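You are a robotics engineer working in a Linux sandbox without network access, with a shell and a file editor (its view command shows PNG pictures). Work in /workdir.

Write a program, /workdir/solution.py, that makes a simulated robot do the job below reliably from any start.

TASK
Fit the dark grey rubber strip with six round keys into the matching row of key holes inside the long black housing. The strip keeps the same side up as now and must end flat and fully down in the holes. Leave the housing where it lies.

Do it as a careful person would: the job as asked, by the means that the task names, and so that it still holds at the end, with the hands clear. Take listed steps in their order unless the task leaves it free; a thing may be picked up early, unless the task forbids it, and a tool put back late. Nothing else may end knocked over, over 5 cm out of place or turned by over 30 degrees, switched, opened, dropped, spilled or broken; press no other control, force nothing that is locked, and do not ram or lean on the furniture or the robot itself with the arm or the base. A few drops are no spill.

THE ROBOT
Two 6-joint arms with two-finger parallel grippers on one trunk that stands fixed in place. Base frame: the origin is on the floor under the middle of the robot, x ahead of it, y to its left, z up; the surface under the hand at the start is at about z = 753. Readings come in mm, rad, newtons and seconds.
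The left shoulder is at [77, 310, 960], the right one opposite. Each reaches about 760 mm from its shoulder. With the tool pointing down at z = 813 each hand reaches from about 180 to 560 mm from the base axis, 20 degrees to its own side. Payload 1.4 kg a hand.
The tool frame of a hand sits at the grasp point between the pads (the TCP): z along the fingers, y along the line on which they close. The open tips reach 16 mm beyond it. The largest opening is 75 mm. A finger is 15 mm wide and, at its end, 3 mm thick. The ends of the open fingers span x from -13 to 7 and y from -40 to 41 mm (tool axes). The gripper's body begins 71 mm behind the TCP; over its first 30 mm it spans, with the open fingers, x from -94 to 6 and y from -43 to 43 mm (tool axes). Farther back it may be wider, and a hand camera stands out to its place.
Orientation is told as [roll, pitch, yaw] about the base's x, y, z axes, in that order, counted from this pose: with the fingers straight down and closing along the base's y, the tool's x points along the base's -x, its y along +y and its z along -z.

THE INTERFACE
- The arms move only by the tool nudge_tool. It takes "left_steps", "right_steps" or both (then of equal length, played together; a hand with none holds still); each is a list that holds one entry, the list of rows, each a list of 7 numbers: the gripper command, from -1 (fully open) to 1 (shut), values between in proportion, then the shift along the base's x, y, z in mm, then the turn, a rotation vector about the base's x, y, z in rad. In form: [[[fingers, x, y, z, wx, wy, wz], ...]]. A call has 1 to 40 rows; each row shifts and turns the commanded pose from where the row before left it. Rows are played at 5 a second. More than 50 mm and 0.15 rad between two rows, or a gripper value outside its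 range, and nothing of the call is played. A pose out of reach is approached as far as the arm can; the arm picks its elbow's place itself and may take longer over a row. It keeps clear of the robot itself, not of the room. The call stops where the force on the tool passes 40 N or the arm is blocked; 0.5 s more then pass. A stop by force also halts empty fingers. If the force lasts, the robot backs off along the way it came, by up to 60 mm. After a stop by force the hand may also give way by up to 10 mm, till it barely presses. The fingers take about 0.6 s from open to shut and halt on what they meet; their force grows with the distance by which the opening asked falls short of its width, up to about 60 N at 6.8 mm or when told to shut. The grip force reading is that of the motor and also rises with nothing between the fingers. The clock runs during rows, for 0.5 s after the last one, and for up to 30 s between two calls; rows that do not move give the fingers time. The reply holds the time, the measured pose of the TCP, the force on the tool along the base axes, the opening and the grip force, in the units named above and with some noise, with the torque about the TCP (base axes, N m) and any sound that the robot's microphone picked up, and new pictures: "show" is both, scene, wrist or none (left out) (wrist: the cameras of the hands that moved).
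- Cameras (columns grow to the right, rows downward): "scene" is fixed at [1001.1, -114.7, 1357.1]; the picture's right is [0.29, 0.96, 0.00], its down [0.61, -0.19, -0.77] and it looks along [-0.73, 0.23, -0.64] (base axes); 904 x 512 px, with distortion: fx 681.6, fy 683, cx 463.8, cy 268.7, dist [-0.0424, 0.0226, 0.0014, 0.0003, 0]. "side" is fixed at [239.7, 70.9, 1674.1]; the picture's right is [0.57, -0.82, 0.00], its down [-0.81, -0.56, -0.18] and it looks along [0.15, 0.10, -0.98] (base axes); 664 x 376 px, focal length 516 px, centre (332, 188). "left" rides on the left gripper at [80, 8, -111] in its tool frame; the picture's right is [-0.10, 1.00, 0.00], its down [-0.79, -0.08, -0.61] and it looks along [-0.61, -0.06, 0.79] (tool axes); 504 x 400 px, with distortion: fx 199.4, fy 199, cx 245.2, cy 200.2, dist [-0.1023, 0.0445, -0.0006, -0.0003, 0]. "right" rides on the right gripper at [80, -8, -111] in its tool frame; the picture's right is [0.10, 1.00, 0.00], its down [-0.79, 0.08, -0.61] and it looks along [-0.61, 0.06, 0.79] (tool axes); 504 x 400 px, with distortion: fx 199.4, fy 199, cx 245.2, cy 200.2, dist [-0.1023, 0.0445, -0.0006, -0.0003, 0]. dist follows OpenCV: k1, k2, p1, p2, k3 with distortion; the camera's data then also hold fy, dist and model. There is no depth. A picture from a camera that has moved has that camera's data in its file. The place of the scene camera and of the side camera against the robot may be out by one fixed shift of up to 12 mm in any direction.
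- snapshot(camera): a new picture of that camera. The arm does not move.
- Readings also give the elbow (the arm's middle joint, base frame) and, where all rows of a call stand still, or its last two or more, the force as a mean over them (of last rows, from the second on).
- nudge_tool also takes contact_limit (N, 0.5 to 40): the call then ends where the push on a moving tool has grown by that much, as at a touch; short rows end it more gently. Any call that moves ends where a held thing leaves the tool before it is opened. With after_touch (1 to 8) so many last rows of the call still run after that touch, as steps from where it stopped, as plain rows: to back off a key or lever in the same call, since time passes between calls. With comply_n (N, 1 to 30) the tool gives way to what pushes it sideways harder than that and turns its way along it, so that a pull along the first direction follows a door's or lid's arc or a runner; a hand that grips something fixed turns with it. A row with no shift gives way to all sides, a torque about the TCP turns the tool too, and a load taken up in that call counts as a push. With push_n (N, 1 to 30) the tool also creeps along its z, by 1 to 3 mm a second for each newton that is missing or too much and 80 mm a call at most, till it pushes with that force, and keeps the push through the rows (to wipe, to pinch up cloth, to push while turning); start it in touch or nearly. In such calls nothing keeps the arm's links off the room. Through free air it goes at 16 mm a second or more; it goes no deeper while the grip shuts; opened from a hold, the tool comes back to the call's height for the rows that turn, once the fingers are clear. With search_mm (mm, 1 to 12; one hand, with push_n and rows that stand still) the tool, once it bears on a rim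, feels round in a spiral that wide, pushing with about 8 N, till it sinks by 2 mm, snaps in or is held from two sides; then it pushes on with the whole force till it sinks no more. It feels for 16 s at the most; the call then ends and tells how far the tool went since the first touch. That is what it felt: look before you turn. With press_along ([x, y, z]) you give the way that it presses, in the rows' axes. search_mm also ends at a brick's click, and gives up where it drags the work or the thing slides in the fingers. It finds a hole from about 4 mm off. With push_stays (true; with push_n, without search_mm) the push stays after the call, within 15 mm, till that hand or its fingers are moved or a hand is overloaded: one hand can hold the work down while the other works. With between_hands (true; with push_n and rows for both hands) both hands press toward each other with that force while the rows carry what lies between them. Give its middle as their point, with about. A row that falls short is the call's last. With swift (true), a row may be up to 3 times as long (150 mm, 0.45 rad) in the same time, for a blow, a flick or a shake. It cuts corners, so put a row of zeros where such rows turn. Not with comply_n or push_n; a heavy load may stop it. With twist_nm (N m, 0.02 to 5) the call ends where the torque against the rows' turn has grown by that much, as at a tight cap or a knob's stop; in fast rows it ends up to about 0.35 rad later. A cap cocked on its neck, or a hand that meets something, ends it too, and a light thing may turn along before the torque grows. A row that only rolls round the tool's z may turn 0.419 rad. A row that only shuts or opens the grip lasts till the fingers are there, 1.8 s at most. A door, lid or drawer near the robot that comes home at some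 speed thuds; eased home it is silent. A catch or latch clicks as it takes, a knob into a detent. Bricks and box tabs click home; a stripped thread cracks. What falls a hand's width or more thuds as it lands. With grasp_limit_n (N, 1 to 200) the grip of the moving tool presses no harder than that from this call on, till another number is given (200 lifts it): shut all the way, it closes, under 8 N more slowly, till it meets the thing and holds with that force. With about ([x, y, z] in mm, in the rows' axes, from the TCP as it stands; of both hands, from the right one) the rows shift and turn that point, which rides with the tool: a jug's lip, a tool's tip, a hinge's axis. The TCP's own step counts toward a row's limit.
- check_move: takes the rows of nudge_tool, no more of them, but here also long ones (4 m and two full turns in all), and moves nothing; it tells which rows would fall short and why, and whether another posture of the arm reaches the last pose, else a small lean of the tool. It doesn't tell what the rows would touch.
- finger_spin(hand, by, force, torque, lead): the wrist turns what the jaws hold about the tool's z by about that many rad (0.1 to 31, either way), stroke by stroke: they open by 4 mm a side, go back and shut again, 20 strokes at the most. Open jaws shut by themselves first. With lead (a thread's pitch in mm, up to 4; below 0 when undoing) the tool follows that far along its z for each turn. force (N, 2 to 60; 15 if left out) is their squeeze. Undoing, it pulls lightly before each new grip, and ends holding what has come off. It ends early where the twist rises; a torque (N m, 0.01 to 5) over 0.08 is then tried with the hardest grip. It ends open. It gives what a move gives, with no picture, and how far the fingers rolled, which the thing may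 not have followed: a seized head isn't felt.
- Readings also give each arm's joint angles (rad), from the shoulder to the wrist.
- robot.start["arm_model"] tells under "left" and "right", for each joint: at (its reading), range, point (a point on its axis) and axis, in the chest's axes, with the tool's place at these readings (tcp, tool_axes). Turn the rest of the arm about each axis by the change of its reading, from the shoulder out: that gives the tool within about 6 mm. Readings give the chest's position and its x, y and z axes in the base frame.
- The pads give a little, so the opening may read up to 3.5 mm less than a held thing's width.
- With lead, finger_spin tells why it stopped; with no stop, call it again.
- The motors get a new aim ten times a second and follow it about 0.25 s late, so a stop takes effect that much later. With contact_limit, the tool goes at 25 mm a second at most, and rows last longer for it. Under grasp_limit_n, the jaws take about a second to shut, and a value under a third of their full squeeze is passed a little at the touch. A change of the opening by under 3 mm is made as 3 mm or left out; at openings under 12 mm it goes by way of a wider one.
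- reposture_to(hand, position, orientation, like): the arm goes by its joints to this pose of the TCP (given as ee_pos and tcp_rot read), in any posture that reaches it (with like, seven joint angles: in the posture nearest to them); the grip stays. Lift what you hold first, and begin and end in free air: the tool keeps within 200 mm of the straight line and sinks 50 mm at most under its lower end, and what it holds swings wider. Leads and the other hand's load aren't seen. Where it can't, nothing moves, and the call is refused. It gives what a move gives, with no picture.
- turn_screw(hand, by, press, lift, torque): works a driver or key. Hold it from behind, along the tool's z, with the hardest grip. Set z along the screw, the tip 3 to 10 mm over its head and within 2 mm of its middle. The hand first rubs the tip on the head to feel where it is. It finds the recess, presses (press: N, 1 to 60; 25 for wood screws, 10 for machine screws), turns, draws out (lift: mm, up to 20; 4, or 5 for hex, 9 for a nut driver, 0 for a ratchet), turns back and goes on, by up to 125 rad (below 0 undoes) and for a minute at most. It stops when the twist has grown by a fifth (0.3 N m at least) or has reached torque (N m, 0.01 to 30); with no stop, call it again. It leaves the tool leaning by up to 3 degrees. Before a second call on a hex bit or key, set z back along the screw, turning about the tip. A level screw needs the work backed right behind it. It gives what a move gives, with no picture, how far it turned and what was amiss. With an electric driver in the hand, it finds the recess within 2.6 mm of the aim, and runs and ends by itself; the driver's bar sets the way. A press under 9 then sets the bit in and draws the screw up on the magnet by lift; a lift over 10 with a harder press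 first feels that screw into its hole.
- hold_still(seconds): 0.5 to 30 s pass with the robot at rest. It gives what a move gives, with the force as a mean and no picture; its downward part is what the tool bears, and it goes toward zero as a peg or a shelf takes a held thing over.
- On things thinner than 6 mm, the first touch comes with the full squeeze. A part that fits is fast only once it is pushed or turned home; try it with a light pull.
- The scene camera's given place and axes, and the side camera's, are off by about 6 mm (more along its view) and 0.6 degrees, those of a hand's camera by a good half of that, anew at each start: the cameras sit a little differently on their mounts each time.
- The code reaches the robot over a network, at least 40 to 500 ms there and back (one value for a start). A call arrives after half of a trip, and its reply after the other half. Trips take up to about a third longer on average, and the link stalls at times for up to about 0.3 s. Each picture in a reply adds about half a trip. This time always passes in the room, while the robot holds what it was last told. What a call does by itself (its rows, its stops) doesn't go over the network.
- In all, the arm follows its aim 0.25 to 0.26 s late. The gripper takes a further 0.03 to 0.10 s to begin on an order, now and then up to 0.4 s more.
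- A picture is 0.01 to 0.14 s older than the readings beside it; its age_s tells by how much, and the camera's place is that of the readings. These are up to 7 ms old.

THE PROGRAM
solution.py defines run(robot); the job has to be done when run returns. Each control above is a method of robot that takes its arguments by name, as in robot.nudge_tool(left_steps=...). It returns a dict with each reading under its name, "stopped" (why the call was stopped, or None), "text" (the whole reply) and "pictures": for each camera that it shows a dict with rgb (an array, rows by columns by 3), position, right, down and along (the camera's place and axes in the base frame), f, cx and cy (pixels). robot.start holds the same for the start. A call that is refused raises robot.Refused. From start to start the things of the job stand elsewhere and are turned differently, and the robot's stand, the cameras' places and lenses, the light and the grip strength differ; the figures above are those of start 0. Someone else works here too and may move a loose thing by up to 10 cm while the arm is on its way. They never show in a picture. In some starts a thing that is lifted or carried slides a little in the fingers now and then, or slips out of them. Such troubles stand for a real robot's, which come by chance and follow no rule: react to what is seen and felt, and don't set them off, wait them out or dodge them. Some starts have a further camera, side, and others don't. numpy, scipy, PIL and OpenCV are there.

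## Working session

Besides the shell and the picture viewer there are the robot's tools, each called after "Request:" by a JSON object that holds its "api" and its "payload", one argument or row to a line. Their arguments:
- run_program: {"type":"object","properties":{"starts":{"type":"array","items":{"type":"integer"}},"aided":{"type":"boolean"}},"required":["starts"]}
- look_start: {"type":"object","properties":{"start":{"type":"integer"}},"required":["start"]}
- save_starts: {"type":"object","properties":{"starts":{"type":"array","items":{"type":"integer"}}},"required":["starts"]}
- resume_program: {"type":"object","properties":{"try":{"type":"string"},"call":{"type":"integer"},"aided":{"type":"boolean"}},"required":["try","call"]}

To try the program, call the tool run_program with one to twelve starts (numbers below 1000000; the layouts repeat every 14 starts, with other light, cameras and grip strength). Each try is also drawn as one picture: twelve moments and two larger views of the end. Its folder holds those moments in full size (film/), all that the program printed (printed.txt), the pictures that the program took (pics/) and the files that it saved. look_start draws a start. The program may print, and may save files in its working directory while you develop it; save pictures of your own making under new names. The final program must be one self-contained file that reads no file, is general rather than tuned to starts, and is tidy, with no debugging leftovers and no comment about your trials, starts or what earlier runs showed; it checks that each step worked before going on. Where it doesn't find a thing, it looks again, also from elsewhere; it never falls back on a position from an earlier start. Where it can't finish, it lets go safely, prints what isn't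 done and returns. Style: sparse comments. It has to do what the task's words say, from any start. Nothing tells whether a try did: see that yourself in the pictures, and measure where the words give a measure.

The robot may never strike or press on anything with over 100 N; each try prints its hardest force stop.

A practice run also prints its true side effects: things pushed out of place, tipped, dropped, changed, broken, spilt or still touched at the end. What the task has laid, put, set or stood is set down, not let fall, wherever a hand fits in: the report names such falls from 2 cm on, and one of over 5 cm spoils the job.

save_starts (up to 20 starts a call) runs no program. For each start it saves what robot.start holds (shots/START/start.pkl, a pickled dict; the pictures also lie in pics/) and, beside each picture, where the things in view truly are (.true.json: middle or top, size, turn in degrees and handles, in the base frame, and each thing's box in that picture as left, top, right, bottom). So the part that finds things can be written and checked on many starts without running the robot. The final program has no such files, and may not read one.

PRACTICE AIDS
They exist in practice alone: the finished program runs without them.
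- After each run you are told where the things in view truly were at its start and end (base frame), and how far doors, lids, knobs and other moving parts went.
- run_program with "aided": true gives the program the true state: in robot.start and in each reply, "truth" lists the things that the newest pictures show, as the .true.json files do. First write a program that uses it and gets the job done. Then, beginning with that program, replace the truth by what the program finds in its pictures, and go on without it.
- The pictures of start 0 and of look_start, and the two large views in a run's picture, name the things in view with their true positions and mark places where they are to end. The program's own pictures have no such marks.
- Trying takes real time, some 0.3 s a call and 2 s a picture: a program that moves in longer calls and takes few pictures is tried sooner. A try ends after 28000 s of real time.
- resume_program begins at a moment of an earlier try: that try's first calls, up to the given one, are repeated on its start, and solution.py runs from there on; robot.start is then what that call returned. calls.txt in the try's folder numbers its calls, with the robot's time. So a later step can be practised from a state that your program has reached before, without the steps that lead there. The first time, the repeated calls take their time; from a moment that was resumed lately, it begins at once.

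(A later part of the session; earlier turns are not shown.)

```bash
cd /workdir; cat src/a_base.py; cat src/c_arm.py
```

```text
"""Fits the six-key rubber strip into the key holes of the black housing."""
from functools import partial

import cv2
import numpy as np
from scipy import ndimage
from scipy.optimize import least_squares
from scipy.spatial import cKDTree
from scipy.spatial.transform import Rotation

norm = np.linalg.norm
EX, EY, EZ = np.eye(3)
DOWN = np.diag([-1.0, 1.0, -1.0])
TABLE = 753.0
HIGH = TABLE + 110  # the tool travels clear of everything from here up
GREEN = 0.8  # least greenness of the mat
TOP = 9.0  # height of the strip
SEAT = 2.2  # height of its top over the housing's floor, when it is fully down
BITE = 3.3  # how far the fingertips reach below its top
ROLL = 0.1  # lean of the hand away from the housing's wall
TURN = 0.65  # lean of the hand for turning the strip over
WIDE, NARROW = 33.0, 21.0  # openings of the fingers
CARRY = 42.0  # the strip is carried no higher than this
STEEP, SHALLOW = (8, 11, 14, 17), (20, 23, 26, 29, 32)  # forward tilts of the fingers, in degrees
TIP = np.array([7.0, 0.0, 16.0])  # the fingers' lowest corner in the tool frame

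# The parts' round marks in mm: x along the row, y toward the housing's near wall, z up.
ROW = np.array([-56.45, -33.6, -11.45, 11.45, 33.6, 56.45])
HOLES = [(x, 0, 0) for x in (-56.2, -33.6, -11.7, 11.2, 33.5, 56.7)]
POSTS = [(-69.5, 0.4, 5.2), (69.9, 0.3, 4.9), (-23.6, -7.6, 5.2), (-23.6, 6.9, 5.1), (23.5, -7.6, 5.2),
         (23.4, 6.9, 5.1), (-36.1, -34.3, 5.6), (1.3, -34.5, 5.5), (37.6, -34.4, 5.2), (-108.8, -35.4, 21.4),
         (-57.3, -35.3, 21.4), (108.4, -38.5, 19.1), (-110.9, 6.6, 18.2), (-80.6, 6.6, 20.3), (80, 4.5, 20)]
CELLS = [(x, y, 2.6) for x in (-26.55, -7.35, 9.3, 27.5) for y in (-30.15, -40.05)]
RINGS = [(39.1, -25.4, 2.1), (39.2, -42.2, 2.2), (-39.2, -21.4, -1.9)]
WALLS = np.array([12.7, -54.7])  # the housing's long walls, in y
SECTION = np.array([(0, side * y, z) for side in (1, -1) for y, z in ((8, 0), (8, -3.3), (4.5, -TOP))])
UNEVEN = np.array([0.2, -0.03, -0.17, -0.17, -0.03, 0.2])  # the keys' shift toward one end of the strip
STRIP = [('key', x * EX) for x in ROW]
HOUSING = [(kind, np.array(mark, float)) for kind, marks in
           (('hole', HOLES), ('post', POSTS), ('cell', CELLS), ('ring', RINGS)) for mark in marks]
# How each mark looks: half its patch, and nested discs as (radius, depth, shade).
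LOOKS = {'key': (7.2, [(6.15, 0, -1), (4.6, 1.1, 0), (2.6, 0.1, 0.5)]),
         'foot': (5.6, [(12.0, 0, 0), (4.7, 3.5, -1), (4.4, 0, 0.7)]),
         'hole': (8.0, [(5.55, 0, 0), (5.3, 2.0, 1)]),
         'post': (3.8, [(2.8, 0, 1), (1.0, 0, 0)]),
         'ring': (4.4, [(3.8, 0, 1), (2.4, 0, 0)]),
         'cell': (6.0, [(6.7, 0, 1), (4.85, 0, 0), (4.2, 0, 1), (2.0, 0, 0)])}


class Setback(Exception):
    """A step did not work; the job is taken up again from what is seen."""


def rot(vector):
    return cv2.Rodrigues(np.asarray(vector, float))[0]


def log(R):
    return Rotation.from_matrix(R).as_rotvec()


class Pose:
    def __init__(self, p, R=np.eye(3)):
        self.p, self.R = np.asarray(p, float), R

    def __matmul__(self, other):
        if isinstance(other, Pose):
            return Pose(self @ other.p, self.R @ other.R)
        return np.asarray(other, float) @ self.R.T + self.p

    def __add__(self, shift):
        return Pose(self.p + shift, self.R)

    @property
    def inv(self):
        return Pose(-self.p @ self.R, self.R.T)

    @property
    def yaw(self):
        return np.arctan2(self.R[1, 0], self.R[0, 0])

    @property
    def roll(self):
        return np.arctan2(self.R[2, 1], self.R[2, 2])

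    def flat(self, near=0.0):
        """Laid level, and turned end for end if that brings its yaw closer to `near`."""
        return Pose(self.p, rot(EZ * (near + (self.yaw - near + np.pi / 2) % np.pi - np.pi / 2)))


HALF_TURN = Pose([0, 0, 0], rot(EZ * np.pi))
FLIP = Pose([0, 0, -TOP], rot(EX * np.pi))  # from the strip's top to the feet of its keys, and back


class Arm:
    """One arm. Its readings are set right by the housing, and its joints' friction is allowed for."""
    JOINTS = [0, 1, 3, 4, 5, 6]
    FRICTION = np.array([2.8, 14.0, 5.5, 2.5, 3.3, 4.5]) / 1000  # how far each joint trails its command, in rad

    def __init__(self, robot, side):
        self.robot, self.side = robot, side
        start, joints = robot.start, self.JOINTS
        model = start['arm_model'][side]
        chest = Pose(start['chest position'], Rotation.from_matrix(np.array(start['chest axes']).T).as_matrix())
        self.at, self.limits = np.array(model['at'])[joints], np.array(model['range'])[joints]
        self.points = chest @ np.array(model['point'])[joints]
        self.axes = np.array(model['axis'])[joints] @ chest.R.T
        self.axes /= norm(self.axes, axis=1)[:, None]
        self.tool = chest @ Pose(model['tcp'], Rotation.from_matrix(np.array(model['tool_axes']).T).as_matrix())
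        self.sag, self.trim, self.moves = np.zeros(6), np.zeros(6), 0
        self.lean, self.shift, self.calibrated = np.eye(3), np.zeros(3), False
        self.tip = TIP
        self.read(start)
        self.grip_to(self.opening)
        self.aim = self.raw

    def fk(self, q):
        link, axes, points = Pose([0, 0, 0]), [], []
        for axis, point, angle in zip(self.axes, self.points, q - self.at):
            axes.append(link.R @ axis)
            points.append(link @ point)
            turn = rot(axis * angle)
            link = link @ Pose(point - turn @ point, turn)
        tool = link @ self.tool
        return tool, np.vstack([np.cross(axes, tool.p - points).T, np.transpose(axes)])

    def ik(self, raw, q=None):
        q = self.q if q is None else q
        weight = np.array([1, 1, 1, 200, 200, 200.0])
        for _ in range(30):
            tool, J = self.fk(q)
            miss = np.r_[raw.p - tool.p, log(raw.R @ tool.R.T)] * weight
            if norm(miss) < 0.01:
                break
            J = J * weight[:, None]
            step = J.T @ np.linalg.solve(J @ J.T + 10 * np.eye(6), miss)
            q = np.clip(q + step * min(1, 0.4 / np.abs(step).max()), *self.limits.T)
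        return q, norm(miss) < 0.5

    def swing(self, p):
        away = p - self.points[0]
        return rot(EZ * np.arctan2(away[1], away[0]))

    def skew(self, p):
        return self.swing(p) @ self.lean @ self.swing(p).T

    def as_read(self, pose):
        p = pose.p - self.shift
        return Pose(p, self.skew(p).T @ pose.R)

    @property
    def pose(self):
        return Pose(self.raw.p + self.shift, self.skew(self.raw.p) @ self.raw.R)

    def correct(self, seen, known):
        """Corrects the readings so that what the camera sees lies where it is known to lie."""
        local, swing = self.pose.inv @ seen.p, self.swing(self.raw.p)
        self.lean = swing.T @ known.R @ seen.R.T @ swing @ self.lean
        self.shift = self.shift + known.p - self.pose @ local

    def reaches(self, pose, bend=0.78):
        """Whether the tool gets there with the elbow still bent this much; a straighter arm is unsteady."""
        q, ok = self.ik(self.as_read(pose))
        return ok and q[2] > bend and np.all(np.abs(q - self.limits.mean(1)) < np.ptp(self.limits, axis=1) / 2 - 0.04)

    def nearest(self, pose):
        """This pose, drawn toward the shoulder till it is within reach."""
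        for _ in range(40):
            if self.reaches(pose):
                break
            pose = pose + self.swing(pose.p) @ (-5 * EX)
        return pose

    def grasp(self, tilt, bite=BITE, roll=0.0):
        """The tool's pose in the strip's frame."""
        hand = rot(-EY * tilt) @ DOWN
        return Pose([0, 0, 0], rot(EX * roll)) @ Pose(np.array([-4, 0, -bite]) - hand @ self.tip, hand)

    def read(self, reply):
        side = self.side
        self.raw = Pose(reply[side + '_ee_pos'], Rotation.from_euler('xyz', reply[side + '_tcp_rot']).as_matrix() @ DOWN)
        self.opening = reply[side + '_opening']
        self.q = self.ik(self.raw, np.array(reply[side + '_joint angles'])[self.JOINTS])[0]

    def play(self, rows, **options):
        grip = float(np.clip(self.grip, -1, 1))
        reply = self.robot.nudge_tool(**{self.side + '_steps': [[[grip, *map(float, row)] for row in rows]]}, **options)
        self.read(reply)
        if reply['stopped'] or 'out of reach' in reply['text']:
            self.aim = self.raw
            if np.any(rows):
                raise Setback('the %s arm was stopped' % self.side)
        return reply

    def send(self, aim, step=30.0):
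        """Takes the command in a straight line to this aim."""
        shift, turn = aim.p - self.aim.p, log(aim.R @ self.aim.R.T)
        n = int(np.clip(np.ceil(max(norm(shift) / step, norm(turn) / min(0.13, step / 150))), 1, 40))
        self.aim = aim
        self.play([np.r_[shift, turn] / n] * n)

    def move(self, pose, step=30.0, free=True):
        """Moves the tool itself to this pose. Where it may touch something, a miss is made up only a little."""
        raw = self.as_read(pose)
        goal, ok = self.ik(raw)
        if not ok:
            raise Setback('a pose is out of reach')
        back = log(self.raw.R @ raw.R.T)
        share = min(1.0, 15 / max(norm(raw.p - self.raw.p), 200 * norm(back), 1e-6))
        last_leg = goal - self.ik(Pose(raw.p + (self.raw.p - raw.p) * share, rot(back * share) @ raw.R), goal)[0]
        way = np.sign(last_leg) * (np.abs(last_leg) > [0.0005, 0.001, 0.001, 0.002, 0.0015, 0.003])
        middle = self.sag if free else self.sag + self.trim
        lag = np.clip(self.ik(self.aim)[0] - self.q, middle - self.FRICTION, middle + self.FRICTION)
        lead = np.where(way != 0, middle + way * self.FRICTION, lag)
        self.send(self.fk(np.clip(goal + lead, *self.limits.T))[0], step)
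        miss = np.clip(goal - self.q, -0.015, 0.015) * (way != 0)
        if free:
            self.moves += 1
            self.sag, self.trim = np.clip(self.sag + max(0.35, 0.8 / self.moves) * miss, -0.03, 0.03), np.zeros(6)
        else:
            self.trim = np.clip(self.trim + 0.3 * miss, -0.007, 0.007)
        say('      mv', self.raw.p - raw.p, 'bend', self.q[2], self.sag * 1000, self.trim * 1000)

    def settle(self, pose):
        """Comes down to a pose as closely as it can, without pressing on what is in the way."""
        for n in range(6):
            self.move(pose, step=10, free=False)
            miss = (self.pose.p - pose.p) @ pose.flat().R
            if np.all(np.abs(miss) < [3, 1, 1.2]) or n and miss[2] > 3.5:
                return

    def rise(self, height, step=30.0):
        for _ in range(5):
            if self.pose.p[2] > height - 4:
                return
            self.move(self.nearest(self.pose + (height - self.pose.p[2]) * EZ), step)
        raise Setback('the %s arm does not rise' % self.side)

    def touch(self, depth):
        """Goes down in short steps till the tool no longer follows."""
        heights = [self.raw.p[2]]
        for _ in range(int(depth / 2) + 5):
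            self.send(self.aim + -2 * EZ)
            heights.append(self.raw.p[2])
            if len(heights) > 4 and np.abs(np.diff(heights[-5:])).max() < 0.65:
                say('touch', np.diff(heights))
                return
        raise Setback('nothing was touched')

    def grip_to(self, opening):
        """Sets the opening that goes with the next move."""
        self.grip = 1 - opening / 37.5

    def fingers(self, opening, rows=5, **options):
        before = self.raw.p, self.opening  # dev
        self.grip_to(opening)
        self.play(np.zeros((rows, 6)), **options)
        say('fingers', before[1], self.opening, self.raw.p - before[0])

    def look(self):
        """A picture from the hand, once it is at rest."""
        for _ in range(3):
            before = self.raw.p
            picture = self.play(np.zeros((1, 6)), show='wrist')['pictures'][self.side]
            if norm(self.raw.p - before) < 2:
                break
        return View(picture, self.pose @ self.raw.inv)
```

```bash
cd /workdir; cat src/d_job.py
```

```text
def row_of(housing):
    """The frame of the row of holes, with x away from the robot."""
    return housing if housing.R[0, 0] > 0 else housing @ HALF_TURN


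def over_seat(housing, height):
    """The strip with its keys this high over their seat, leaning away from the housing's wall."""
    wall = np.sign(housing.R[0, 0])
    lean = rot(EX * ROLL * wall)
    return row_of(housing) @ Pose((SEAT + height - 7) * EZ + 7 * lean[:, 2] - EY * wall * max(0, height - 14) / 4, lean)


def fit_of(strip):
    """For a strip in the row's frame: how far the worse end key is off its hole, and how far above its seat."""
    ends = np.outer(ROW[[0, -1]], EX)
    return norm((strip @ (ends - 7 * EZ) - ends)[:, :2], axis=1).max(), (strip @ ends)[:, 2].max() - SEAT


class Job:
    def __init__(self, robot):
        self.robot = robot
        self.arms = [Arm(robot, 'left'), Arm(robot, 'right')]
        self.arm = None
        self.housing, self.located = None, False
        self.keys = STRIP
        self.held = None  # the strip in the tool frame, as long as it may be between the fingers
        self.source = None  # where it last lay on the mat
        self.last = None  # the arm that last came near it, and the place
        self.inserter = None  # the arm and tilt that last took it to the housing

    def park(self, arm):
        place = Pose([260, 400 if arm.side == 'left' else -400, 980], DOWN)
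        if norm(arm.pose.p - place.p) > 30:
            arm.rise(HIGH)
            arm.move(place)

    def use(self, arm):
        for other in self.arms:
            if other is not arm:
                self.park(other)
        self.arm = arm

    def fixed_views(self):
        for name in ('side', 'scene'):
            if name in self.robot.start['pictures']:
                yield View(self.robot.snapshot(camera=name)['pictures'][name])

    def views(self):
        if self.arm:
            yield self.arm.look()
        yield from self.fixed_views()
        self.use(None)
        yield from self.fixed_views()
        for k, x, y in [(0, 430, 90), (1, 430, -70), (1, 490, -10), (0, 490, 160), (0, 360, 20), (1, 370, -150)]:
            self.use(self.arms[k])
            self.arm.move(self.arm.nearest(Pose([x, y, 900], rot(-EY * 0.2) @ DOWN)))
            yield self.arm.look()

    def locate(self, name, find):
        height = TABLE + TOP
        for view in self.views():
            pose = find(view, Pose([430, 20, height]), (240, 300))
            if pose:
                eye = view.pose.p
                say('located', name, ps(pose), eye, tru())
                return Pose(eye + (pose.p - eye) * (eye[2] - height) / (eye[2] - pose.p[2]), rot(EZ * pose.yaw))
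        raise Setback('the %s was not found' % name)

    def reaching(self, places, tilts, bend=0.9):
        """The arm and the least forward tilt of its fingers that reach all these places."""
        for tilt in np.radians(tilts):
            for arm in sorted(self.arms, key=lambda a: a is not self.arm):
                if all(arm.reaches(place @ arm.grasp(tilt), bend) for place in places):
                    return arm, tilt

    def bare_places(self, strip):
        """Places beside the housing with room for the strip and the fingers; the strip's own place counts as bare."""
        self.use(None)
        views, found = list(self.fixed_views()), []
        room = np.stack(np.broadcast_arrays(np.arange(-60.0, 61, 4), np.arange(-40.0, 41, 4)[:, None], -TOP), -1)
        for y in (54, -90, 62, -98, 72, -108, 85, -120, 100, -140):
            for x in sorted(range(-96, 97, 12), key=abs):
                place = Pose([*(self.housing @ [x, y, 0])[:2], TABLE + TOP], self.housing.flat().R)
                bare = np.all(np.abs((strip.inv @ place @ room)[..., :2]) < [90, 26], -1)
                for view in views:
                    bare |= view.shows_mat(place @ room)
                if bare.mean() > 0.985:
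                    found.append(place)
        return found

    def plan(self, strip, may_relay):
        """Arm and tilt for the insertion, and the move, if any, that first lays the strip within better reach."""
        seat = over_seat(self.housing, 0)
        direct = self.reaching([strip, seat], STEEP)
        if may_relay and not direct:
            places = self.bare_places(strip)
            for tilts in (STEEP, SHALLOW):
                for tilt in STEEP + SHALLOW[:1]:
                    for place in places:
                        second = self.reaching([place, seat], [tilt], 0.95)
                        first = second and self.reaching([strip, place], tilts, 0.85)
                        if first:
                            return (*second, (*first, place))
        direct = direct or self.reaching([strip, seat], SHALLOW) or self.reaching([strip, seat], SHALLOW[::-1], 0.7)
        if not direct:
            raise Setback('the strip is out of reach')
        return (*direct, None)

    def calibrate(self, arm, tilt):
        """Brings the arm's readings into the frame in which the housing was located."""
        self.use(arm)
        known, self.located = self.housing.flat(self.housing.yaw), False
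        arm.grip_to(WIDE)
        for height in (100, 55):
            arm.move(arm.nearest(known.flat() @ arm.grasp(tilt) + height * EZ))
            seen = arm.look().find_housing(Pose(known.p), 150, known)
            say('housing', ps(seen), arm.pose.p)
            if not seen or norm(seen.p - known.p) > 60 or norm(log(known.R.T @ seen.R)) > 0.25:
                raise Setback('the housing is not where it was seen')
            arm.correct(seen, known)
        self.housing, self.located, arm.calibrated = known, True, True
        say('lean', arm.side, eul(arm.lean), arm.shift)
        arm.rise(HIGH)

    def see_housing(self, view):
        housing = best([view.fit(HOUSING, self.housing, (0.03, 0.01, 0.02), 8)], 8)
        if not housing:
            self.located = self.arm.calibrated = False
            raise Setback('the housing is not where it was seen')
        self.housing = housing
        return housing

    def see_strip(self, guess, reach):
        view, level = self.arm.look(), guess.flat(guess.yaw)
        strip = view.fit(self.keys, guess, (0.02, 0.1, 1), 10, level.R)
        if not strip or len(strip.marks) < 6:
            found = view.find_strip(level, reach + 70)
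            strip = found and view.fit(self.keys, found, (0.02, 0.1, 1)) or strip
        say('strip', ps(strip), tru())
        if not strip or len(strip.marks) < 5 or norm((strip.p - guess.p)[:2]) > reach:
            raise Setback('the strip is not where it was seen')
        return strip

    def approach(self, strip, hand):
        """Comes down over the strip. Its uneven keys make it seem to slope and to drift, which tells its ends apart."""
        arm, seen = self.arm, []
        self.keys, self.last = STRIP, (arm, strip)
        for height, reach in ((95, 45), (45, 12), (10, 8)):
            pose = strip.flat(strip.yaw) @ hand + height * EZ
            if height == 10 and not arm.reaches(pose, 0.65):
                raise Setback('the strip is farther off than it seemed')
            arm.move(pose if height == 10 else arm.nearest(pose))
            strip = self.see_strip(strip, reach)
            seen.append((strip, arm.pose.p))
        first, _, last = [pose.inv @ tcp - tcp @ strip.flat(strip.yaw).R for pose, tcp in seen]
        evidence = (first - last) @ [1, 0, 1.5] + 40 * sum(pose.R[2, 0] for pose, _ in seen) - 1.2
        self.keys = [('key', x * EX) for x in ROW + np.sign(evidence) * UNEVEN]
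        say('direction', evidence, (first - last) @ [1, 0, 1.5], tru())
        return strip

    def gauge(self, strip):
        """Learns where the fingertips are, as the camera sees it, by touching the mat beside the strip."""
        arm = self.arm
        arm.touch(30)
        strip = self.see_strip(strip, 6)
        tip = arm.tip + arm.pose.R[2] * (strip.p[2] - TOP - (arm.pose @ arm.tip)[2])
        say('tip', tip)
        if norm(tip - TIP) > 16:
            raise Setback('something is in the way of the fingers')
        arm.tip = tip
        return strip

    def pinch(self, strip, tilt, force):
        """Shuts the fingers on the strip, which also shows where their middle is."""
        arm = self.arm
        self.held = Pose(arm.pose.inv @ strip.p, arm.grasp(tilt).R.T @ rot(-EY * strip.R[2, 0]))
        arm.fingers(0, rows=9, grasp_limit_n=force)
        strip = self.check_grip(arm.look())
        arm.tip = np.array([arm.tip[0], self.held.p[1], arm.tip[2]])
        say('bite', self.bite(), arm.tip)
        return strip

    def pick(self, strip, tilt):
        """Takes the strip with the fingertips right down on the mat."""
        self.arm.grip_to(WIDE)
        strip = self.gauge(self.approach(strip, self.arm.grasp(tilt)))
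        self.source = strip.flat(strip.yaw)
        return self.pinch(strip, tilt, 30)

    def take(self, strip, tilt):
        """Takes the strip by its plate alone, trying again till the camera confirms it."""
        arm = self.arm
        for _ in range(50):
            if self.held:
                arm.fingers(NARROW)
                self.held = None
            strip = self.see_strip(strip, 8)
            hand, level = arm.grasp(tilt), strip.flat(strip.yaw)
            miss = level.inv @ (arm.pose @ hand.inv).p
            say('miss', miss)
            if np.all(np.abs(miss) < [4, 2.5, 0.75]):
                strip = self.pinch(strip, tilt, 12)
                if abs(self.bite() - BITE) < 0.75:
                    return
            else:
                lined_up = abs(miss[1]) < 1.5 or miss[2] < BITE - 1.5
                arm.move(level @ hand + (0 if lined_up else BITE + 3) * EZ, free=False)
        raise Setback('the fingers did not get the strip by its plate')

    def lift(self):
        arm = self.arm
        arm.rise(arm.pose.p[2] + max(15, self.source.p[2] + CARRY - (arm.pose @ self.held).p[2]), step=12)
        self.check_grip(arm.look())

    def bite(self):
        return -(self.held.inv @ self.arm.tip)[2]

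    def check_grip(self, view):
        arm = self.arm
        strip = view.fit(self.keys, arm.pose @ self.held, (0.003, 0.1, 0.05), 10)
        say('held', ps(strip and arm.pose.inv @ strip), arm.opening, strip and len(strip.marks), tru())
        if not strip or not 12 < arm.opening < 18:
            raise Setback('the strip does not lie right in the hand')
        self.held = arm.pose.inv @ strip
        return strip

    def lower(self, goal):
        arm = self.arm
        arm.rise(goal.p[2] + CARRY, step=12)
        arm.move(arm.nearest(goal + CARRY * EZ), step=20)
        arm.move(arm.nearest(goal + 7 * EZ), step=10)
        arm.touch(24)

    def set_down(self, place):
        self.lower(Pose([*place.p[:2], self.source.p[2]], place.R) @ self.held.inv)
        self.arm.fingers(WIDE)
        self.let_go()
        self.arm.rise(HIGH, step=15)

    def let_go(self):
        self.last, self.held = (self.arm, self.arm.pose @ self.held), None

    def compare(self, view, strip):
        """How the strip fits the holes, both taken from one picture."""
        rel = row_of(self.see_housing(view)).inv @ strip
        say('   rel', ps(rel), 'fit', np.array(fit_of(rel)), '| H', ps(self.housing))
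        return fit_of(rel)

    def hover(self, height):
        arm = self.arm
        arm.move(over_seat(self.housing, height) @ self.held.inv, step=max(5, height / 2), free=height > 15)
        view = arm.look()
        strip = self.check_grip(view)
        if self.bite() > 4.9:
            raise Setback('the strip has slid in the fingers')
        return self.compare(view, strip)

    def insert(self):
        for height, tolerance in ((CARRY - 3, 8.5), (19, 2.4)):
            if not any(self.hover(height)[0] < tolerance for _ in range(8)):
                raise Setback('the strip could not be lined up')
        self.arm.fingers(0, grasp_limit_n=50)
        height = 8.5
        for _ in range(30):
            off, above = self.hover(height)
            entered = above < 4.8
            # Fingertips nearer to the floor would wedge between the wall and the display's ribs.
            if entered and off < 2 and SEAT + above - self.bite() > 2:
                return
            height = 2.1 + self.bite() / 2 if entered or off < (1.0 if above > 6.2 else 1.5) else 8.5
        raise Setback('the keys did not enter the holes')

    def release(self):
        """Opens just enough to free the strip, and makes sure that the fingers do not take the housing along."""
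        arm = self.arm
        away = rot(self.housing.R[:, 0] * ROLL) @ EZ
        for width in (17.6, 17.6, 18.0, 18.0):
            arm.fingers(width)
            low, housing = arm.pose, self.see_housing(arm.look())
            for _ in range(4):
                arm.move(arm.pose + 4 * away, step=4, free=False)
                if arm.pose.p[2] > low.p[2] + 3:
                    break
            lifted = self.see_housing(arm.look()).p[2] - housing.p[2]
            say('release', arm.opening, 'rose', arm.pose.p - low.p, 'lifted', lifted, tru())
            if lifted < 0.6 * (arm.pose.p[2] - low.p[2]):
                self.let_go()
                arm.move(arm.pose + 28 * away, step=10)
                arm.fingers(WIDE)
                return
            arm.move(low, step=4, free=False)
            arm.fingers(0)
            arm.move(low + 2.5 * away, step=4, free=False)
        raise Setback('the fingers stick in the housing')

    def seated(self):
        view = self.arm.look()
        strip = view.fit(self.keys, row_of(self.see_housing(view)) + SEAT * EZ, (0.003, 0.1, 0.05), 4)
        say('final', ps(strip), tru())
        if not strip or len(strip.marks) < 5:
            return False
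        off, above = self.compare(view, strip)
        return off < 2.5 and above < 1.6

    def inspect(self, arm, tilt):
        if not arm.calibrated:
            self.calibrate(arm, tilt)
        self.use(arm)
        arm.grip_to(WIDE)
        arm.move(row_of(self.housing) @ arm.grasp(tilt) + 48 * EZ)
        return self.seated()

    def survey(self):
        """Looks from both sides about the place where a hand was last at the strip, which may have fallen over."""
        (arm, last), self.last = self.last, None
        near, fits = Pose([*last.p[:2], TABLE + 12], last.flat().R), []
        self.use(arm)
        arm.grip_to(2 * WIDE)
        for side in (40, -40):
            arm.move(arm.nearest(near @ (arm.grasp(0.25) + [0, side, 75])))
            fits.append(arm.look().find_fallen(self.keys, near, (-36, -12, 12, 36), (-0.2, 0, 0.2)))
        say('survey', [f and (round(f.score, 1), round(np.degrees(f.roll))) for f in fits], tru())
        return best(fits)

    def cramped(self, strip, room=24):
        x, y, _ = self.housing.inv @ strip.p
        return abs(x) < 160 and WALLS[1] - room < y < WALLS[0] + room

    def away(self, level):
        """Which way along the frame's y leads away from the nearest wall, and how far off that wall is."""
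        distance = min((self.housing.inv @ level.p)[1] - WALLS, key=abs)
        return np.sign(distance * self.housing.R[:, 1] @ level.R[:, 1]), abs(distance)

    def stroke(self, level, tilt, start, end):
        """Draws the shut fingertips from one point of a level frame to another."""
        arm, hand = self.arm, self.arm.grasp(tilt, 0)
        arm.fingers(0, rows=9)
        arm.move(level @ (hand + start) + 12 * EZ, step=10)
        arm.settle(level @ (hand + start))
        for point in np.linspace(start, end, 5)[1:]:
            arm.move(level @ (hand + point), step=4, free=False)
            say('stroke', point, level.inv @ (arm.pose @ hand.inv).p)

    def grab(self, level, tilt, section, away):
        """Pinches the strip as it lies, leaning away from the wall."""
        arm, (_, left, bottom), (_, right, top) = self.arm, section.min(0), section.max(0)
        depth = min(4 - section[[0, 3], 2].min(), -1 - bottom)
        hand = level @ (arm.grasp(tilt, depth, -0.12 * away) + ((left + right) / 2 + 1.2 * away) * EY)
        arm.grip_to(right - left + 6)
        arm.move(hand + (depth + 18) * EZ, step=10)
        arm.settle(hand + (depth + top + 4) * EZ)
        arm.settle(hand)
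        say('grab', level.inv @ arm.pose.p - level.inv @ hand.p, depth)
        self.held = arm.pose.inv @ level
        arm.fingers(0, rows=9, grasp_limit_n=12)
        say('NOTE opening', arm.opening)
        if not 5 < arm.opening < right - left + 1.5:
            arm.fingers(right - left + 5)
            self.let_go()
            raise Setback('the fingers did not get the strip alone')

    def turn_over(self, edgewise):
        """Stands the strip, held by a key, on its edge and pushes it over."""
        arm = self.arm
        self.lower(edgewise @ self.held.inv + 3 * EZ)
        arm.fingers(12.5)
        self.let_go()
        for _ in range(2):
            arm.move(arm.pose + 10 * edgewise.R[:, 2] * [1, 1, 0] / np.sin(TURN) - 2.5 * EZ, step=4, free=False)
            say('push', arm.pose.p, tru())
        arm.move(arm.pose + 20 * edgewise.R[:, 2], step=8)

    def free_place(self, strip, arm, tilt, flipped):
        """Where to lay the strip, leaning toward the housing if it is to be turned over."""
        for place in self.bare_places(strip):
            lean = place @ Pose([0, 0, 0], rot(EX * TURN * self.away(place)[0] * flipped))
            if not self.cramped(place, 58 if flipped else 30) and arm.reaches(lean @ arm.grasp(tilt), 0.7):
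                self.source = place
                return lean
        raise Setback('there is no room to lay the strip down')

    def rescue(self, strip):
        """One step toward a strip that stands on its keys with room around it."""
        reach = self.reaching([strip.flat()], STEEP[2:] + SHALLOW)
        if not reach:
            raise Setback('the strip is out of reach')
        arm, tilt = reach
        self.last = arm, strip
        flipped, cramped = strip.R[2, 2] < 0, self.cramped(strip)
        place = (flipped or cramped) and self.free_place(strip, arm, tilt, flipped)
        if not arm.calibrated:
            self.calibrate(arm, tilt)
        self.use(arm)
        arm.grip_to(2 * WIDE)
        for height in (75, 35):
            arm.move(arm.nearest(strip.flat() @ arm.grasp(tilt) + height * EZ + 25 * strip.R[:, 2] * [1, 1, 0]))
            view = arm.look()
            strip = view.find_fallen(self.keys, strip.flat(), (-8, 8), [0])
            if not strip or flipped != (strip.R[2, 2] < 0):
                raise Setback('the strip is not where it was seen')
        say('NOTE rescue', np.degrees(strip.roll).round(), (self.housing.inv @ strip.p).round())
        if cramped:
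            self.see_housing(view)
        if flipped:
            strip = strip @ FLIP @ Pose([-13.5, 0, 0])
        level = strip.flat()
        section = level.inv @ strip @ (SECTION * [1, 0.6 if flipped else 1, 1])
        away, distance = self.away(level)
        facing = strip.R[:, 2] @ level.R[:, 1]
        if flipped:
            self.grab(level, tilt, section, away)
            self.turn_over(place)
        elif not cramped:
            self.stroke(level, tilt, [0, 12 * np.sign(facing), -1.5], [0, -15 * np.sign(facing), 4.5])
        elif distance + (away * section[:, 1]).min() < (9 if away * facing < -0.3 else 5.5):
            say('NOTE poke', distance + (away * section[:, 1]).min(), away * facing)
            edge = section[0 if away > 0 else 3]
            self.stroke(level, tilt, edge + [0, -6 * away, 4], [0, edge[1] + 9 * away, -4.5])
        else:
            self.grab(level, tilt, section, away)
            self.set_down(place)

    def clear(self):
        """Lays down what is held and lifts the hand away."""
        if self.held:
            self.arm.fingers(0, rows=9)
            if self.arm.opening > 4:
                self.set_down(self.source)
            else:
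                self.let_go()
        if self.arm:
            self.arm.rise(HIGH, step=15)

    def fetch(self):
        """Finds the strip and picks it up with the arm that will fit it."""
        may_relay = True
        for _ in range(8):
            strip = self.last and self.survey() or self.locate('strip', View.find_strip)
            if self.cramped(strip) or abs(strip.roll) > 0.7:
                self.rescue(strip)
                raise Setback('the strip lies askew')
            strip = strip.flat()
            arm, tilt, relay = self.plan(strip, may_relay)
            say('PLAN', arm.side, np.degrees(tilt), relay and (relay[0].side, np.degrees(relay[1]), relay[2].p))
            if not arm.calibrated:
                self.calibrate(arm, tilt)
            elif relay and not relay[0].calibrated:
                self.calibrate(relay[0], 0.4)
            elif relay:
                self.use(relay[0])
                self.pick(strip, relay[1])
                self.lift()
                self.set_down(relay[2])
                may_relay = False
            else:
                self.use(arm)
                self.take(self.pick(strip, tilt), tilt)
                self.lift()
                self.inserter = arm, tilt
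                return
        raise Setback('the strip could not be picked up')

    def attempt(self):
        if not self.located:
            self.housing, self.located = self.locate('housing', partial(View.find_housing, former=self.housing)), True
        if self.inserter:
            if self.inspect(*self.inserter):
                return
            self.arm.rise(HIGH)
        self.fetch()
        self.insert()
        self.release()
        if not self.seated():
            raise Setback('the strip is not fully down in the holes')


def run(robot):
    job = Job(robot)
    for _ in range(12):
        try:
            job.clear()
            job.attempt()
            outcome = 'The strip is seated.'
            break
        except (Setback, robot.Refused) as setback:
            say('SETBACK', setback)
            outcome = 'The strip is not fitted: %s.' % setback
    try:
        job.clear()
        job.use(None)
    except (Setback, robot.Refused) as setback:
        outcome += ' The hands are not clear: %s.' % setback
    print(outcome)
```

```bash
cd /workdir; cat src/b_vision.py; cat dev/x9.py; cat dev/mk.sh; cat dev/nt.py
```

```text
def best(fits, marks=4):
    return max((fit for fit in fits if fit and len(fit.marks) >= marks), key=lambda fit: fit.score, default=None)


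class View:
    """A picture with its camera; finds the parts by their round marks."""

    def __init__(self, picture, correction=Pose([0, 0, 0])):
        u, _, v = np.linalg.svd(np.array([picture['right'], picture['down'], picture['along']], float).T)
        self.pose = correction @ Pose(picture['position'], u @ v)
        self.focus = np.array([picture['f'], picture.get('fy', picture['f'])])
        self.centre = np.array([picture['cx'], picture['cy']])
        self.dist = picture.get('dist', [0] * 5)
        rgb = np.asarray(picture['rgb'], np.float32)
        self.size = np.array(rgb.shape[1::-1])
        self.grey = np.sqrt(rgb.mean(2) + 4)
        self.green = (rgb[..., 1] - (rgb[..., 0] + rgb[..., 2]) / 2) / np.sqrt(rgb.mean(2) + 10)

    def project(self, points):
        local = self.pose.inv @ points
        depth = np.maximum(local[..., 2], 1.0)
        x, y = local[..., 0] / depth, local[..., 1] / depth
        k1, k2, p1, p2, k3 = self.dist
        r = x * x + y * y
        gain = 1 + r * (k1 + r * (k2 + r * k3))
        return np.stack([x * gain + 2 * p1 * x * y + p2 * (r + 2 * x * x),
                         y * gain + 2 * p2 * x * y + p1 * (r + 2 * y * y)], -1) * self.focus + self.centre

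    def sample(self, image, points):
        uv = np.clip(self.project(points), -10, 5000).astype(np.float32)
        return cv2.remap(image, uv[..., 0], uv[..., 1], cv2.INTER_CUBIC, borderMode=cv2.BORDER_REPLICATE)

    def shows(self, points):
        uv = self.project(points)
        return ((uv > 3) & (uv < self.size - 4)).all(-1)

    def shows_mat(self, points):
        return self.shows(points) & (self.sample(self.green, points) > GREEN)

    def draw(self, kind, plane, pitch):
        """A mark at the plane's origin as this camera would see it, laid back onto the plane."""
        size, discs = LOOKS[kind]
        offsets = np.arange(-int(size / pitch), int(size / pitch) + 1) * pitch
        eye = plane.inv @ self.pose.p
        mark, rim = 0.0, None
        for radius, depth, shade in discs:
            x, y = np.meshgrid(offsets - depth * eye[0] / eye[2], offsets - depth * eye[1] / eye[2])
            out = norm([x, y / 1.1], 3.4, axis=0) if kind == 'cell' else np.hypot(x, y)
            cover = np.clip((radius - out) / pitch + 0.5, 0, 1)
            rim = cover if rim is None else rim
            mark = mark + (shade - mark) * cover
        blur = np.clip(0.7 / norm(self.project(plane @ np.eye(3)[:2]) - self.project(plane.p), axis=1), 0.4, 1.2) / pitch
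        return cv2.GaussianBlur((mark * rim).astype(np.float32), (0, 0), sigmaX=blur[0], sigmaY=blur[1])

    def response(self, kind, plane, reach, pitch):
        """How well a mark matches at each place of a plane; gives the map and the places."""
        mark = self.draw(kind, plane, pitch)
        n = len(mark) // 2
        xs, ys = [np.arange(-k, k + 1) * pitch for k in (np.broadcast_to(reach, 2) / pitch).astype(int) + n]
        places = plane @ np.stack(np.broadcast_arrays(xs[None], ys[:, None], 0.0), -1)
        patch = self.sample(self.green if kind == 'hole' else self.grey, places)
        match = cv2.matchTemplate(patch - patch.mean(), mark, cv2.TM_CCOEFF_NORMED)
        places = places[n:-n, n:-n]
        valid = self.shows(places)
        if kind in ('key', 'foot', 'hole'):
            valid &= (self.sample(self.green, places) > GREEN) == (kind == 'hole')
        return match * valid, places

    def spot(self, kind, plane, reach):
        match, places = self.response(kind, plane, reach, 0.25)
        j, i = np.unravel_index(match.argmax(), match.shape)
        if match[j, i] < 0.6 or not (0 < i < match.shape[1] - 1 and 0 < j < match.shape[0] - 1):
            return None
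        shift = [(c - a) / (2 * (2 * b - a - c) + 1e-9) for a, b, c in (match[j, i - 1:i + 2], match[j - 1:j + 2, i])]
        return self.project(places[j, i] + plane.R[:, :2] @ shift * 0.25), match[j, i]

    def solve(self, marks, pixels, guess, prior, give):
        """The pose that puts these marks on these pixels, turned from the prior as far as `give` allows."""
        def pose(x):
            return guess @ Pose(x[:3], rot(x[3:]))

        def misses(x):
            return np.r_[(self.project(pose(x) @ marks) - pixels).ravel() / 0.2, log(prior.T @ pose(x).R) / give]

        def robust(z):
            rho = np.array([np.log1p(z / 4) * 4, 1 / (1 + z / 4), -0.25 / (1 + z / 4) ** 2])
            rho[:, -3:] = [z[-3:], [1] * 3, [0] * 3]
            return rho

        scale = [1, 1, 1, 0.01, 0.01, 0.01]
        x = least_squares(misses, np.zeros(6), loss='soft_l1', x_scale=scale, max_nfev=20).x
        solved = least_squares(misses, x, loss=robust, x_scale=scale, max_nfev=20)
        return pose(solved.x), norm(solved.fun[:-3].reshape(-1, 2), axis=1) * 0.2

    def fit(self, model, guess, give, reach=0.0, prior=None):
        """Fits a part that lies within `reach` of the guess. The result carries a score."""
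        prior = guess.R if prior is None else prior
        if reach:
            votes = sum(ndimage.maximum_filter(np.maximum(self.response(kind, guess @ Pose(mark), reach, 0.5)[0], 0.4), 7)
                        for kind, mark in model)
            j, i = np.unravel_index(ndimage.gaussian_filter(votes, 2, mode='nearest').argmax(), votes.shape)
            guess = guess @ Pose([(i - len(votes) // 2) * 0.5, (j - len(votes) // 2) * 0.5, 0])
        for window in (3.5, 2.0, 1.5):
            seen = [(mark, *hit) for kind, mark in model if (hit := self.spot(kind, guess @ Pose(mark), window))]
            if len(seen) < 4:
                return None
            marks, pixels, quality = map(np.array, zip(*seen))
            guess, misses = self.solve(marks, pixels, guess, prior, np.array(give))
        guess.marks, guess.score = marks[misses < 0.8], quality[misses < 0.8].sum()
        guess.misses = misses  # dev
        return guess if len(guess.marks) >= 4 else None

    def rows(self, kind, plane, reach):
        """The likeliest rows of six marks about a plane, each pointing the plane's way."""
        match, places = self.response(kind, plane, reach, 0.8)
        peaks = (match == ndimage.maximum_filter(match, 11)) & (match > 0.45)
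        order = np.argsort(-match[peaks])[:200]
        order = order[np.argsort(places[peaks][order] @ plane.R[:, 0])]
        points, weights = places[peaks][order], match[peaks][order]
        a, b = np.triu_indices(len(points), 1)
        spans, chains = points[b] - points[a], []
        for first, last in [(0, 5), (0, 4), (1, 5), (0, 3), (1, 4), (2, 5)]:
            length = ROW[last] - ROW[first]
            fits = np.abs(norm(spans, axis=1) / length - 1) < 0.15
            chains.append(points[a[fits], None] + spans[fits, None] * ((ROW - ROW[first]) / length)[:, None])
        chains = np.concatenate(chains)
        if not len(chains):
            return
        gaps, nearest = cKDTree(points).query(chains)
        scores = (weights[nearest] * np.clip(1.3 - gaps / 3, 0, 1)).sum(1)
        for _ in range(4):
            k = scores.argmax()
            if scores[k] < 2.2:
                return
            along, hit = (chains[k, -1] - chains[k, 0]) @ plane.R, gaps[k] < 3
            guess = Pose(chains[k].mean(0), plane.R @ rot(EZ * np.arctan2(along[1], along[0])))
            yield self.solve(np.outer(ROW[hit], EX), self.project(points[nearest[k, hit]]), guess, guess.R,
                             np.array([0.02, 0.05, 1]))[0], guess.R
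            scores[norm(chains.mean(1) - guess.p, axis=1) < 6] = 0

    def find_strip(self, plane, reach, model=STRIP):
        return best([self.fit(model, guess, (0.02, 0.05, 1), prior=R) for guess, R in self.rows(model[0][0], plane, reach)], 5)

    def find_fallen(self, model, level, sideways, turns):
        """The strip near a level pose, whichever way up it lies."""
        planes = [level @ Pose(y * EY, rot(EZ * turn) @ rot(EX * roll))
                  for y in sideways for turn in turns for roll in (-1, -0.5, 0, 0.5, 1)]
        planes = [plane for plane in planes if (plane.inv @ self.pose.p)[2] > 30]
        top = best(self.find_strip(plane, (100, 25), model) for plane in planes)
        feet = best(self.find_strip(plane, (100, 25), [('foot', mark) for _, mark in model])
                    for plane in planes if abs(plane.roll) < 0.7)
        if feet:
            feet.p, feet.R = feet @ FLIP.p, feet.R @ FLIP.R
        return best([top, feet])

    def find_housing(self, plane, reach, former=None):
        """By its holes, or by its other marks where it was before."""
        fits = [self.fit(HOUSING, guess @ end, (0.05, 0.05, 1), prior=R @ end.R)
                for guess, R in self.rows('hole', plane, reach) for end in (Pose([0, 0, 0]), HALF_TURN)]
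        return best([*fits, former and self.fit(HOUSING, former, (0.05, 0.05, 0.05), 15)], 11)

import random
_ins = Job.insert
def where():
    t, h = true(), true('key holes')
    if not t or not h: return ''
    H = Pose(h['top'], rot(EZ * np.radians(h['yaw'])))
    return '%s t%d y%d' % ((H.inv @ t['centre']).round().astype(int), t['tilt'], (t['yaw'] - h['yaw'] + 90) % 180 - 90)
def insert(self):
    self.drops = getattr(self, 'drops', 0) + 1
    if self.drops > 3: return _ins(self)
    arm = self.arm
    u = 0.45 + random.random() * .85
    goal = over_seat(self.housing, CARRY - 3) @ self.held.inv
    if u < 1:
        a = arm.pose
        P = lambda u: Pose(a.p + (goal.p - a.p) * u, rot(log(goal.R @ a.R.T) * u) @ a.R)
        arm.move(P(u - .25), step=20); arm.grip_to(NARROW); arm.play(np.zeros((1, 6))) if 0 else 0
        try: arm.move(P(min(1, u + .1)), step=18)
        except Setback: pass
    else:
        self.hover(CARRY - 3); self.hover(CARRY - 3 - (u - 1) / .3 * 27)
        arm.fingers(NARROW)
    arm.fingers(NARROW); arm.look()
    say('NOTE DROP', round(u, 2), where())
    self.tries = 0
    raise Setback('dropped')
Job.insert = insert
_resc = Job.rescue
def rescue(self, strip):
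    try: _resc(self, strip)
    finally:
        self.arm.look(); say('NOTE ->', where())
Job.rescue = rescue
def run(robot):
    job = Job(robot); job.tries = 0
    while job.tries < 8:
        job.tries += 1
        try:
            job.clear(); job.attempt(); say('NOTE SEATED'); break
        except (Setback, robot.Refused) as setback:
            say('SETBACK', setback)

    job.clear(); job.use(None)
#!/bin/bash
cd /workdir; cat src/a_base.py src/b_vision.py src/c_arm.py "$@" dev/devtools.py > solution.py; python -c "import ast;ast.parse(open('/workdir/solution.py').read())"
import re,sys,glob
for f in sorted(sum([glob.glob(f'/workdir/runs/{a}*/log.txt') for a in sys.argv[1:]],[])):
    o=f.split('/')[3]+':'
    for l in open(f):
        l=re.sub(r' +',' ',l.strip()).replace('[ ','['); n=l.split(']')[0][1:]
        if 'NOTE' in l: o+=('\n   @'+n if 'DROP' in l else '')+' '+l.split('NOTE ')[1].replace('.0 ',' ').replace('. ',' ').replace('.]',']')
        elif 'SETBACK' in l and 'dropped' not in l: o+=' |' if 'askew' in l else ' !!'+l.split('SETBACK ')[1].replace('the ','')[:28]+'@'+n+' |'
        elif 'Traceback' in l: o+=' CRASH'
    print(o)
```

```bash
cd /workdir; for s in 67 69 71; do echo == $s; grep -A25 Traceback runs/033_start$s/printed.txt | cut -c1-200 | tail -14; done; python dev/nt.py 033 | fold -w 220
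```

```text
== 67
== 69
== 71
033_start60:
   @54 DROP 0.97 [10 23 3] t18 y-2 rescue -29 [9 23 0] poke 3.4 0.48 -> [9 28 4] t58 y-1 | rescue -57 [11 34 0] opening 10.1 -> [-2 43 2] t0 y7 |
   @168 DROP 1.24 [0 -2 9] t32 y0 rescue -29 [-0 -1 5] poke 6.46 -0.48 -> [0 -1 8] t26 y0 | rescue -29 [-0 0 5] poke 4.72 -0.48 -> [-1 -1 10] t9 y0 | rescue -29 [-2 2 5] poke 4.62 -0.48 -> [-1 -1 10] t7 y0 | rescue -29 [
-2 2 5] poke 4.61 -0.48 -> [-1 -1 10] t5 y0 | rescue -29 [-1 2 5] poke 4.59 -0.48 -> [-1 -1 10] t9 y0 | rescue -29 [-2 2 5] poke 4.64 -0.48 -> [-1 -1 10] t6 y0 | rescue -29 [-0 0 5] poke 4.59 -0.48 -> [-1 -1 10] t5 y0 | 
rescue -29 [-1 1 6] poke 4.58 -0.48 -> [-1 -1 10] t7 y0 |
033_start63:
   @41 DROP 0.93 [15 29 4] t58 y5 rescue -57 [16 31 -1] opening 2.3 -> [17 28 4] t50 y6 !!fingers did not get strip al@65 | rescue -57 [17 34 -0] opening 7.2 -> [3 35 93] t86 y3 | !!strip was not found@127 | !!strip was 
not found@151 | !!strip was not found@175 | !!strip was not found@199 | !!strip was not found@223 | !!strip was not found@247 |
033_start64: !!strip is not where it was se@28 | !!right arm was stopped@113 | !!right arm was stopped@151 | rescue 0 [-2 35 0] opening 15.3 -> [0 52 2] t0 y-1 | !!strip does not lie right in @232 |
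   @278 DROP 0.83 [-1 21 4] t58 y-1 rescue -57 [-0 24 -0] poke 2.27 0.84 -> [-1 21 4] t58 y0 | rescue -57 [-1 24 0] poke 2.27 0.84 -> [-1 21 4] t61 y0 | rescue -57 [-1 27 -0] poke 2.64 0.84 -> [-1 21 4] t58 y0 | rescue -
57 [-1 26 0] poke 2.51 0.84 -> [0 20 4] t58 y0 | rescue -57 [-1 26 0] poke 2 0.84 -> [0 22 4] t58 y0 | rescue -57 [-1 27 -0] poke 2.81 0.84 -> [0 36 2] t180 y0 | rescue 180 [-3 36 -11] opening 12.2 -> [-3 34 2] t180 y3 !
!fingers did not get strip al@465 | rescue -180 [-3 33 -11] opening 11.5 -> [-3 32 2] t180 y5 !!fingers did not get strip al@489 |
033_start67:
   @46 DROP 0.53 [-54 63 2] t0 y18
   @89 DROP 0.99 [-18 32 2] t180 y4 rescue -180 [-18 33 -10] opening 12.0 -> [-18 32 2] t180 y4 !!fingers did not get strip al@113 | rescue 180 [-19 35 -9] opening 7.8 -> [16 72 4] t164 y-1 CRASH SEATED'); break
033_start69:
   @48 DROP 0.7 [27 -105 2] t180 y-22 rescue -180 [24 -107 -9] opening 7.7 -> [-12 77 2] t180 y-1 CRASH SEATED'); break
033_start71: !!strip is not where it was se@13 |
   @102 DROP 0.67 [9 -80 2] t180 y0 rescue 180 [9 -81 -9] opening 7.8 -> [-11 -124 5] t160 y1 CRASH SEATED'); break
```

```bash
cd /workdir; for s in 67 69 71; do echo == $s; ls runs/033_start$s; grep -A25 Traceback runs/033_start$s/log.txt | cut -c1-200 | tail -14; done; cat dev/devtools.py; cat dev/lg.sh; cat dev/clean.py
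```

```text
== 67
calls.txt
film
film.png
log.pkl
log.txt
pics
printed.txt
solution.py
  File "solution.py", line 870, in fetch
    self.rescue(strip)
    ~~~~~~~~~~~^^^^^^^
  File "solution.py", line 954, in rescue
    try: _resc(self, strip)
         ~~~~~^^^^^^^^^^^^^
  File "solution.py", line 842, in rescue
    self.turn_over(place)
    ~~~~~~~~~~~~~~^^^^^^^
  File "solution.py", line 799, in turn_over
    arm.move(arm.pose + 10 * edgewise.R[:, 2] * [1, 1, 0] / np.sin(TURN) - 2.5 * EZ, step=4, free=False)
             ~~~~~~~~~~~~~~~~~~~~~~~~~~~~~~~~~~~~~~~~~~~~~~~~~~~~~~~~~~~~^~~~~~~~~~
TypeError: unsupported operand type(s) for -: 'Pose' and 'float'

== 69
calls.txt
film
film.png
log.pkl
log.txt
pics
printed.txt
solution.py
  File "solution.py", line 870, in fetch
    self.rescue(strip)
    ~~~~~~~~~~~^^^^^^^
  File "solution.py", line 954, in rescue
    try: _resc(self, strip)
         ~~~~~^^^^^^^^^^^^^
  File "solution.py", line 842, in rescue
    self.turn_over(place)
    ~~~~~~~~~~~~~~^^^^^^^
  File "solution.py", line 799, in turn_over
    arm.move(arm.pose + 10 * edgewise.R[:, 2] * [1, 1, 0] / np.sin(TURN) - 2.5 * EZ, step=4, free=False)
             ~~~~~~~~~~~~~~~~~~~~~~~~~~~~~~~~~~~~~~~~~~~~~~~~~~~~~~~~~~~~^~~~~~~~~~
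TypeError: unsupported operand type(s) for -: 'Pose' and 'float'

== 71
calls.txt
film
film.png
log.pkl
log.txt
pics
printed.txt
solution.py
  File "solution.py", line 870, in fetch
    self.rescue(strip)
    ~~~~~~~~~~~^^^^^^^
  File "solution.py", line 954, in rescue
    try: _resc(self, strip)
         ~~~~~^^^^^^^^^^^^^
  File "solution.py", line 842, in rescue
    self.turn_over(place)
    ~~~~~~~~~~~~~~^^^^^^^
  File "solution.py", line 799, in turn_over
    arm.move(arm.pose + 10 * edgewise.R[:, 2] * [1, 1, 0] / np.sin(TURN) - 2.5 * EZ, step=4, free=False)
             ~~~~~~~~~~~~~~~~~~~~~~~~~~~~~~~~~~~~~~~~~~~~~~~~~~~~~~~~~~~~^~~~~~~~~~
TypeError: unsupported operand type(s) for -: 'Pose' and 'float'


import pickle, traceback
np.set_printoptions(precision=2, suppress=True, linewidth=220)
LOG = []; TXT = []
def say(*a): TXT.append(f'[{len(LOG)-1}] ' + ' '.join(str(np.round(x, 2)) if isinstance(x, (float, np.floating)) else str(x) for x in a))
def eul(R): return np.degrees(Rotation.from_matrix(R).as_euler('xyz'))
def ps(P): return None if P is None else f'{P.p} {eul(P.R)}' + (f' n={len(P.marks)}/{len(P.misses)} rms={np.sqrt((P.misses[P.misses<.8]**2).mean()):.2f}' if hasattr(P, 'marks') else '')
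def true(name='silicone key strip'):
    for n, k, r in LOG[::-1]:
        for t in r.get('truth') or []:
            if t['name'] == name: return t
def tru():
    s, h = true(), true('key holes')
    return '' if not s or not h else f"T {s['centre']} {s['yaw']} {s['tilt']} {s['foot_top_z']} H {h['top'][:2]} {h['yaw']}"
class Spy:
    def __init__(s, robot):
        s.r = robot; s.start = robot.start; s.Refused = robot.Refused; LOG.clear(); TXT.clear(); LOG.append(('start', {}, dict(robot.start)))
    def __getattr__(s, name):
        def f(**kw):
            r = getattr(s.r, name)(**kw); LOG.append((name, kw, dict(r)))
            if r.get('stopped'): say('STOPPED', r['stopped'][:150])
            for line in r['text'].split('\n'):
                if any(w in line for w in ('short', 'sound', 'heard', 'thud', 'click', 'reach')): say('TEXT', line[:200])
            return r
        return f
_run = run
def run(robot):
    try: _run(Spy(robot))
    except Exception: say(traceback.format_exc()); print('CRASH')
    finally:
        for n, k, r in LOG:
            r['pictures'] = {c: dict(p, rgb=cv2.imencode('.png', np.asarray(p['rgb']))[1]) for c, p in (r.get('pictures') or {}).items()}
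        pickle.dump(LOG, open('log.pkl', 'wb')); open('log.txt', 'w').write('\n'.join(TXT) + '\n')
#!/bin/bash
# compact log
sed -E 's/ +/ /g; s/\[ /[/g; s/\.0([],  ])/\1/g; s/ rms=[0-9.]+//g' /workdir/runs/$1/log.txt | cut -c1-${2:-200}
import re
s=''.join(open(f'/workdir/src/{n}.py').read() for n in ('a_base','b_vision','c_arm','d_job'))
s=''.join(l for l in s.splitlines(True) if not re.match(r'\s*say\(',l) and '# dev' not in l)
open('/workdir/solution.py','w').write(s)
compile(s,'s','exec'); assert 'say(' not in s and 'tru(' not in s
print(len(s.splitlines()),'lines; longest',max(map(len,s.splitlines())))
```

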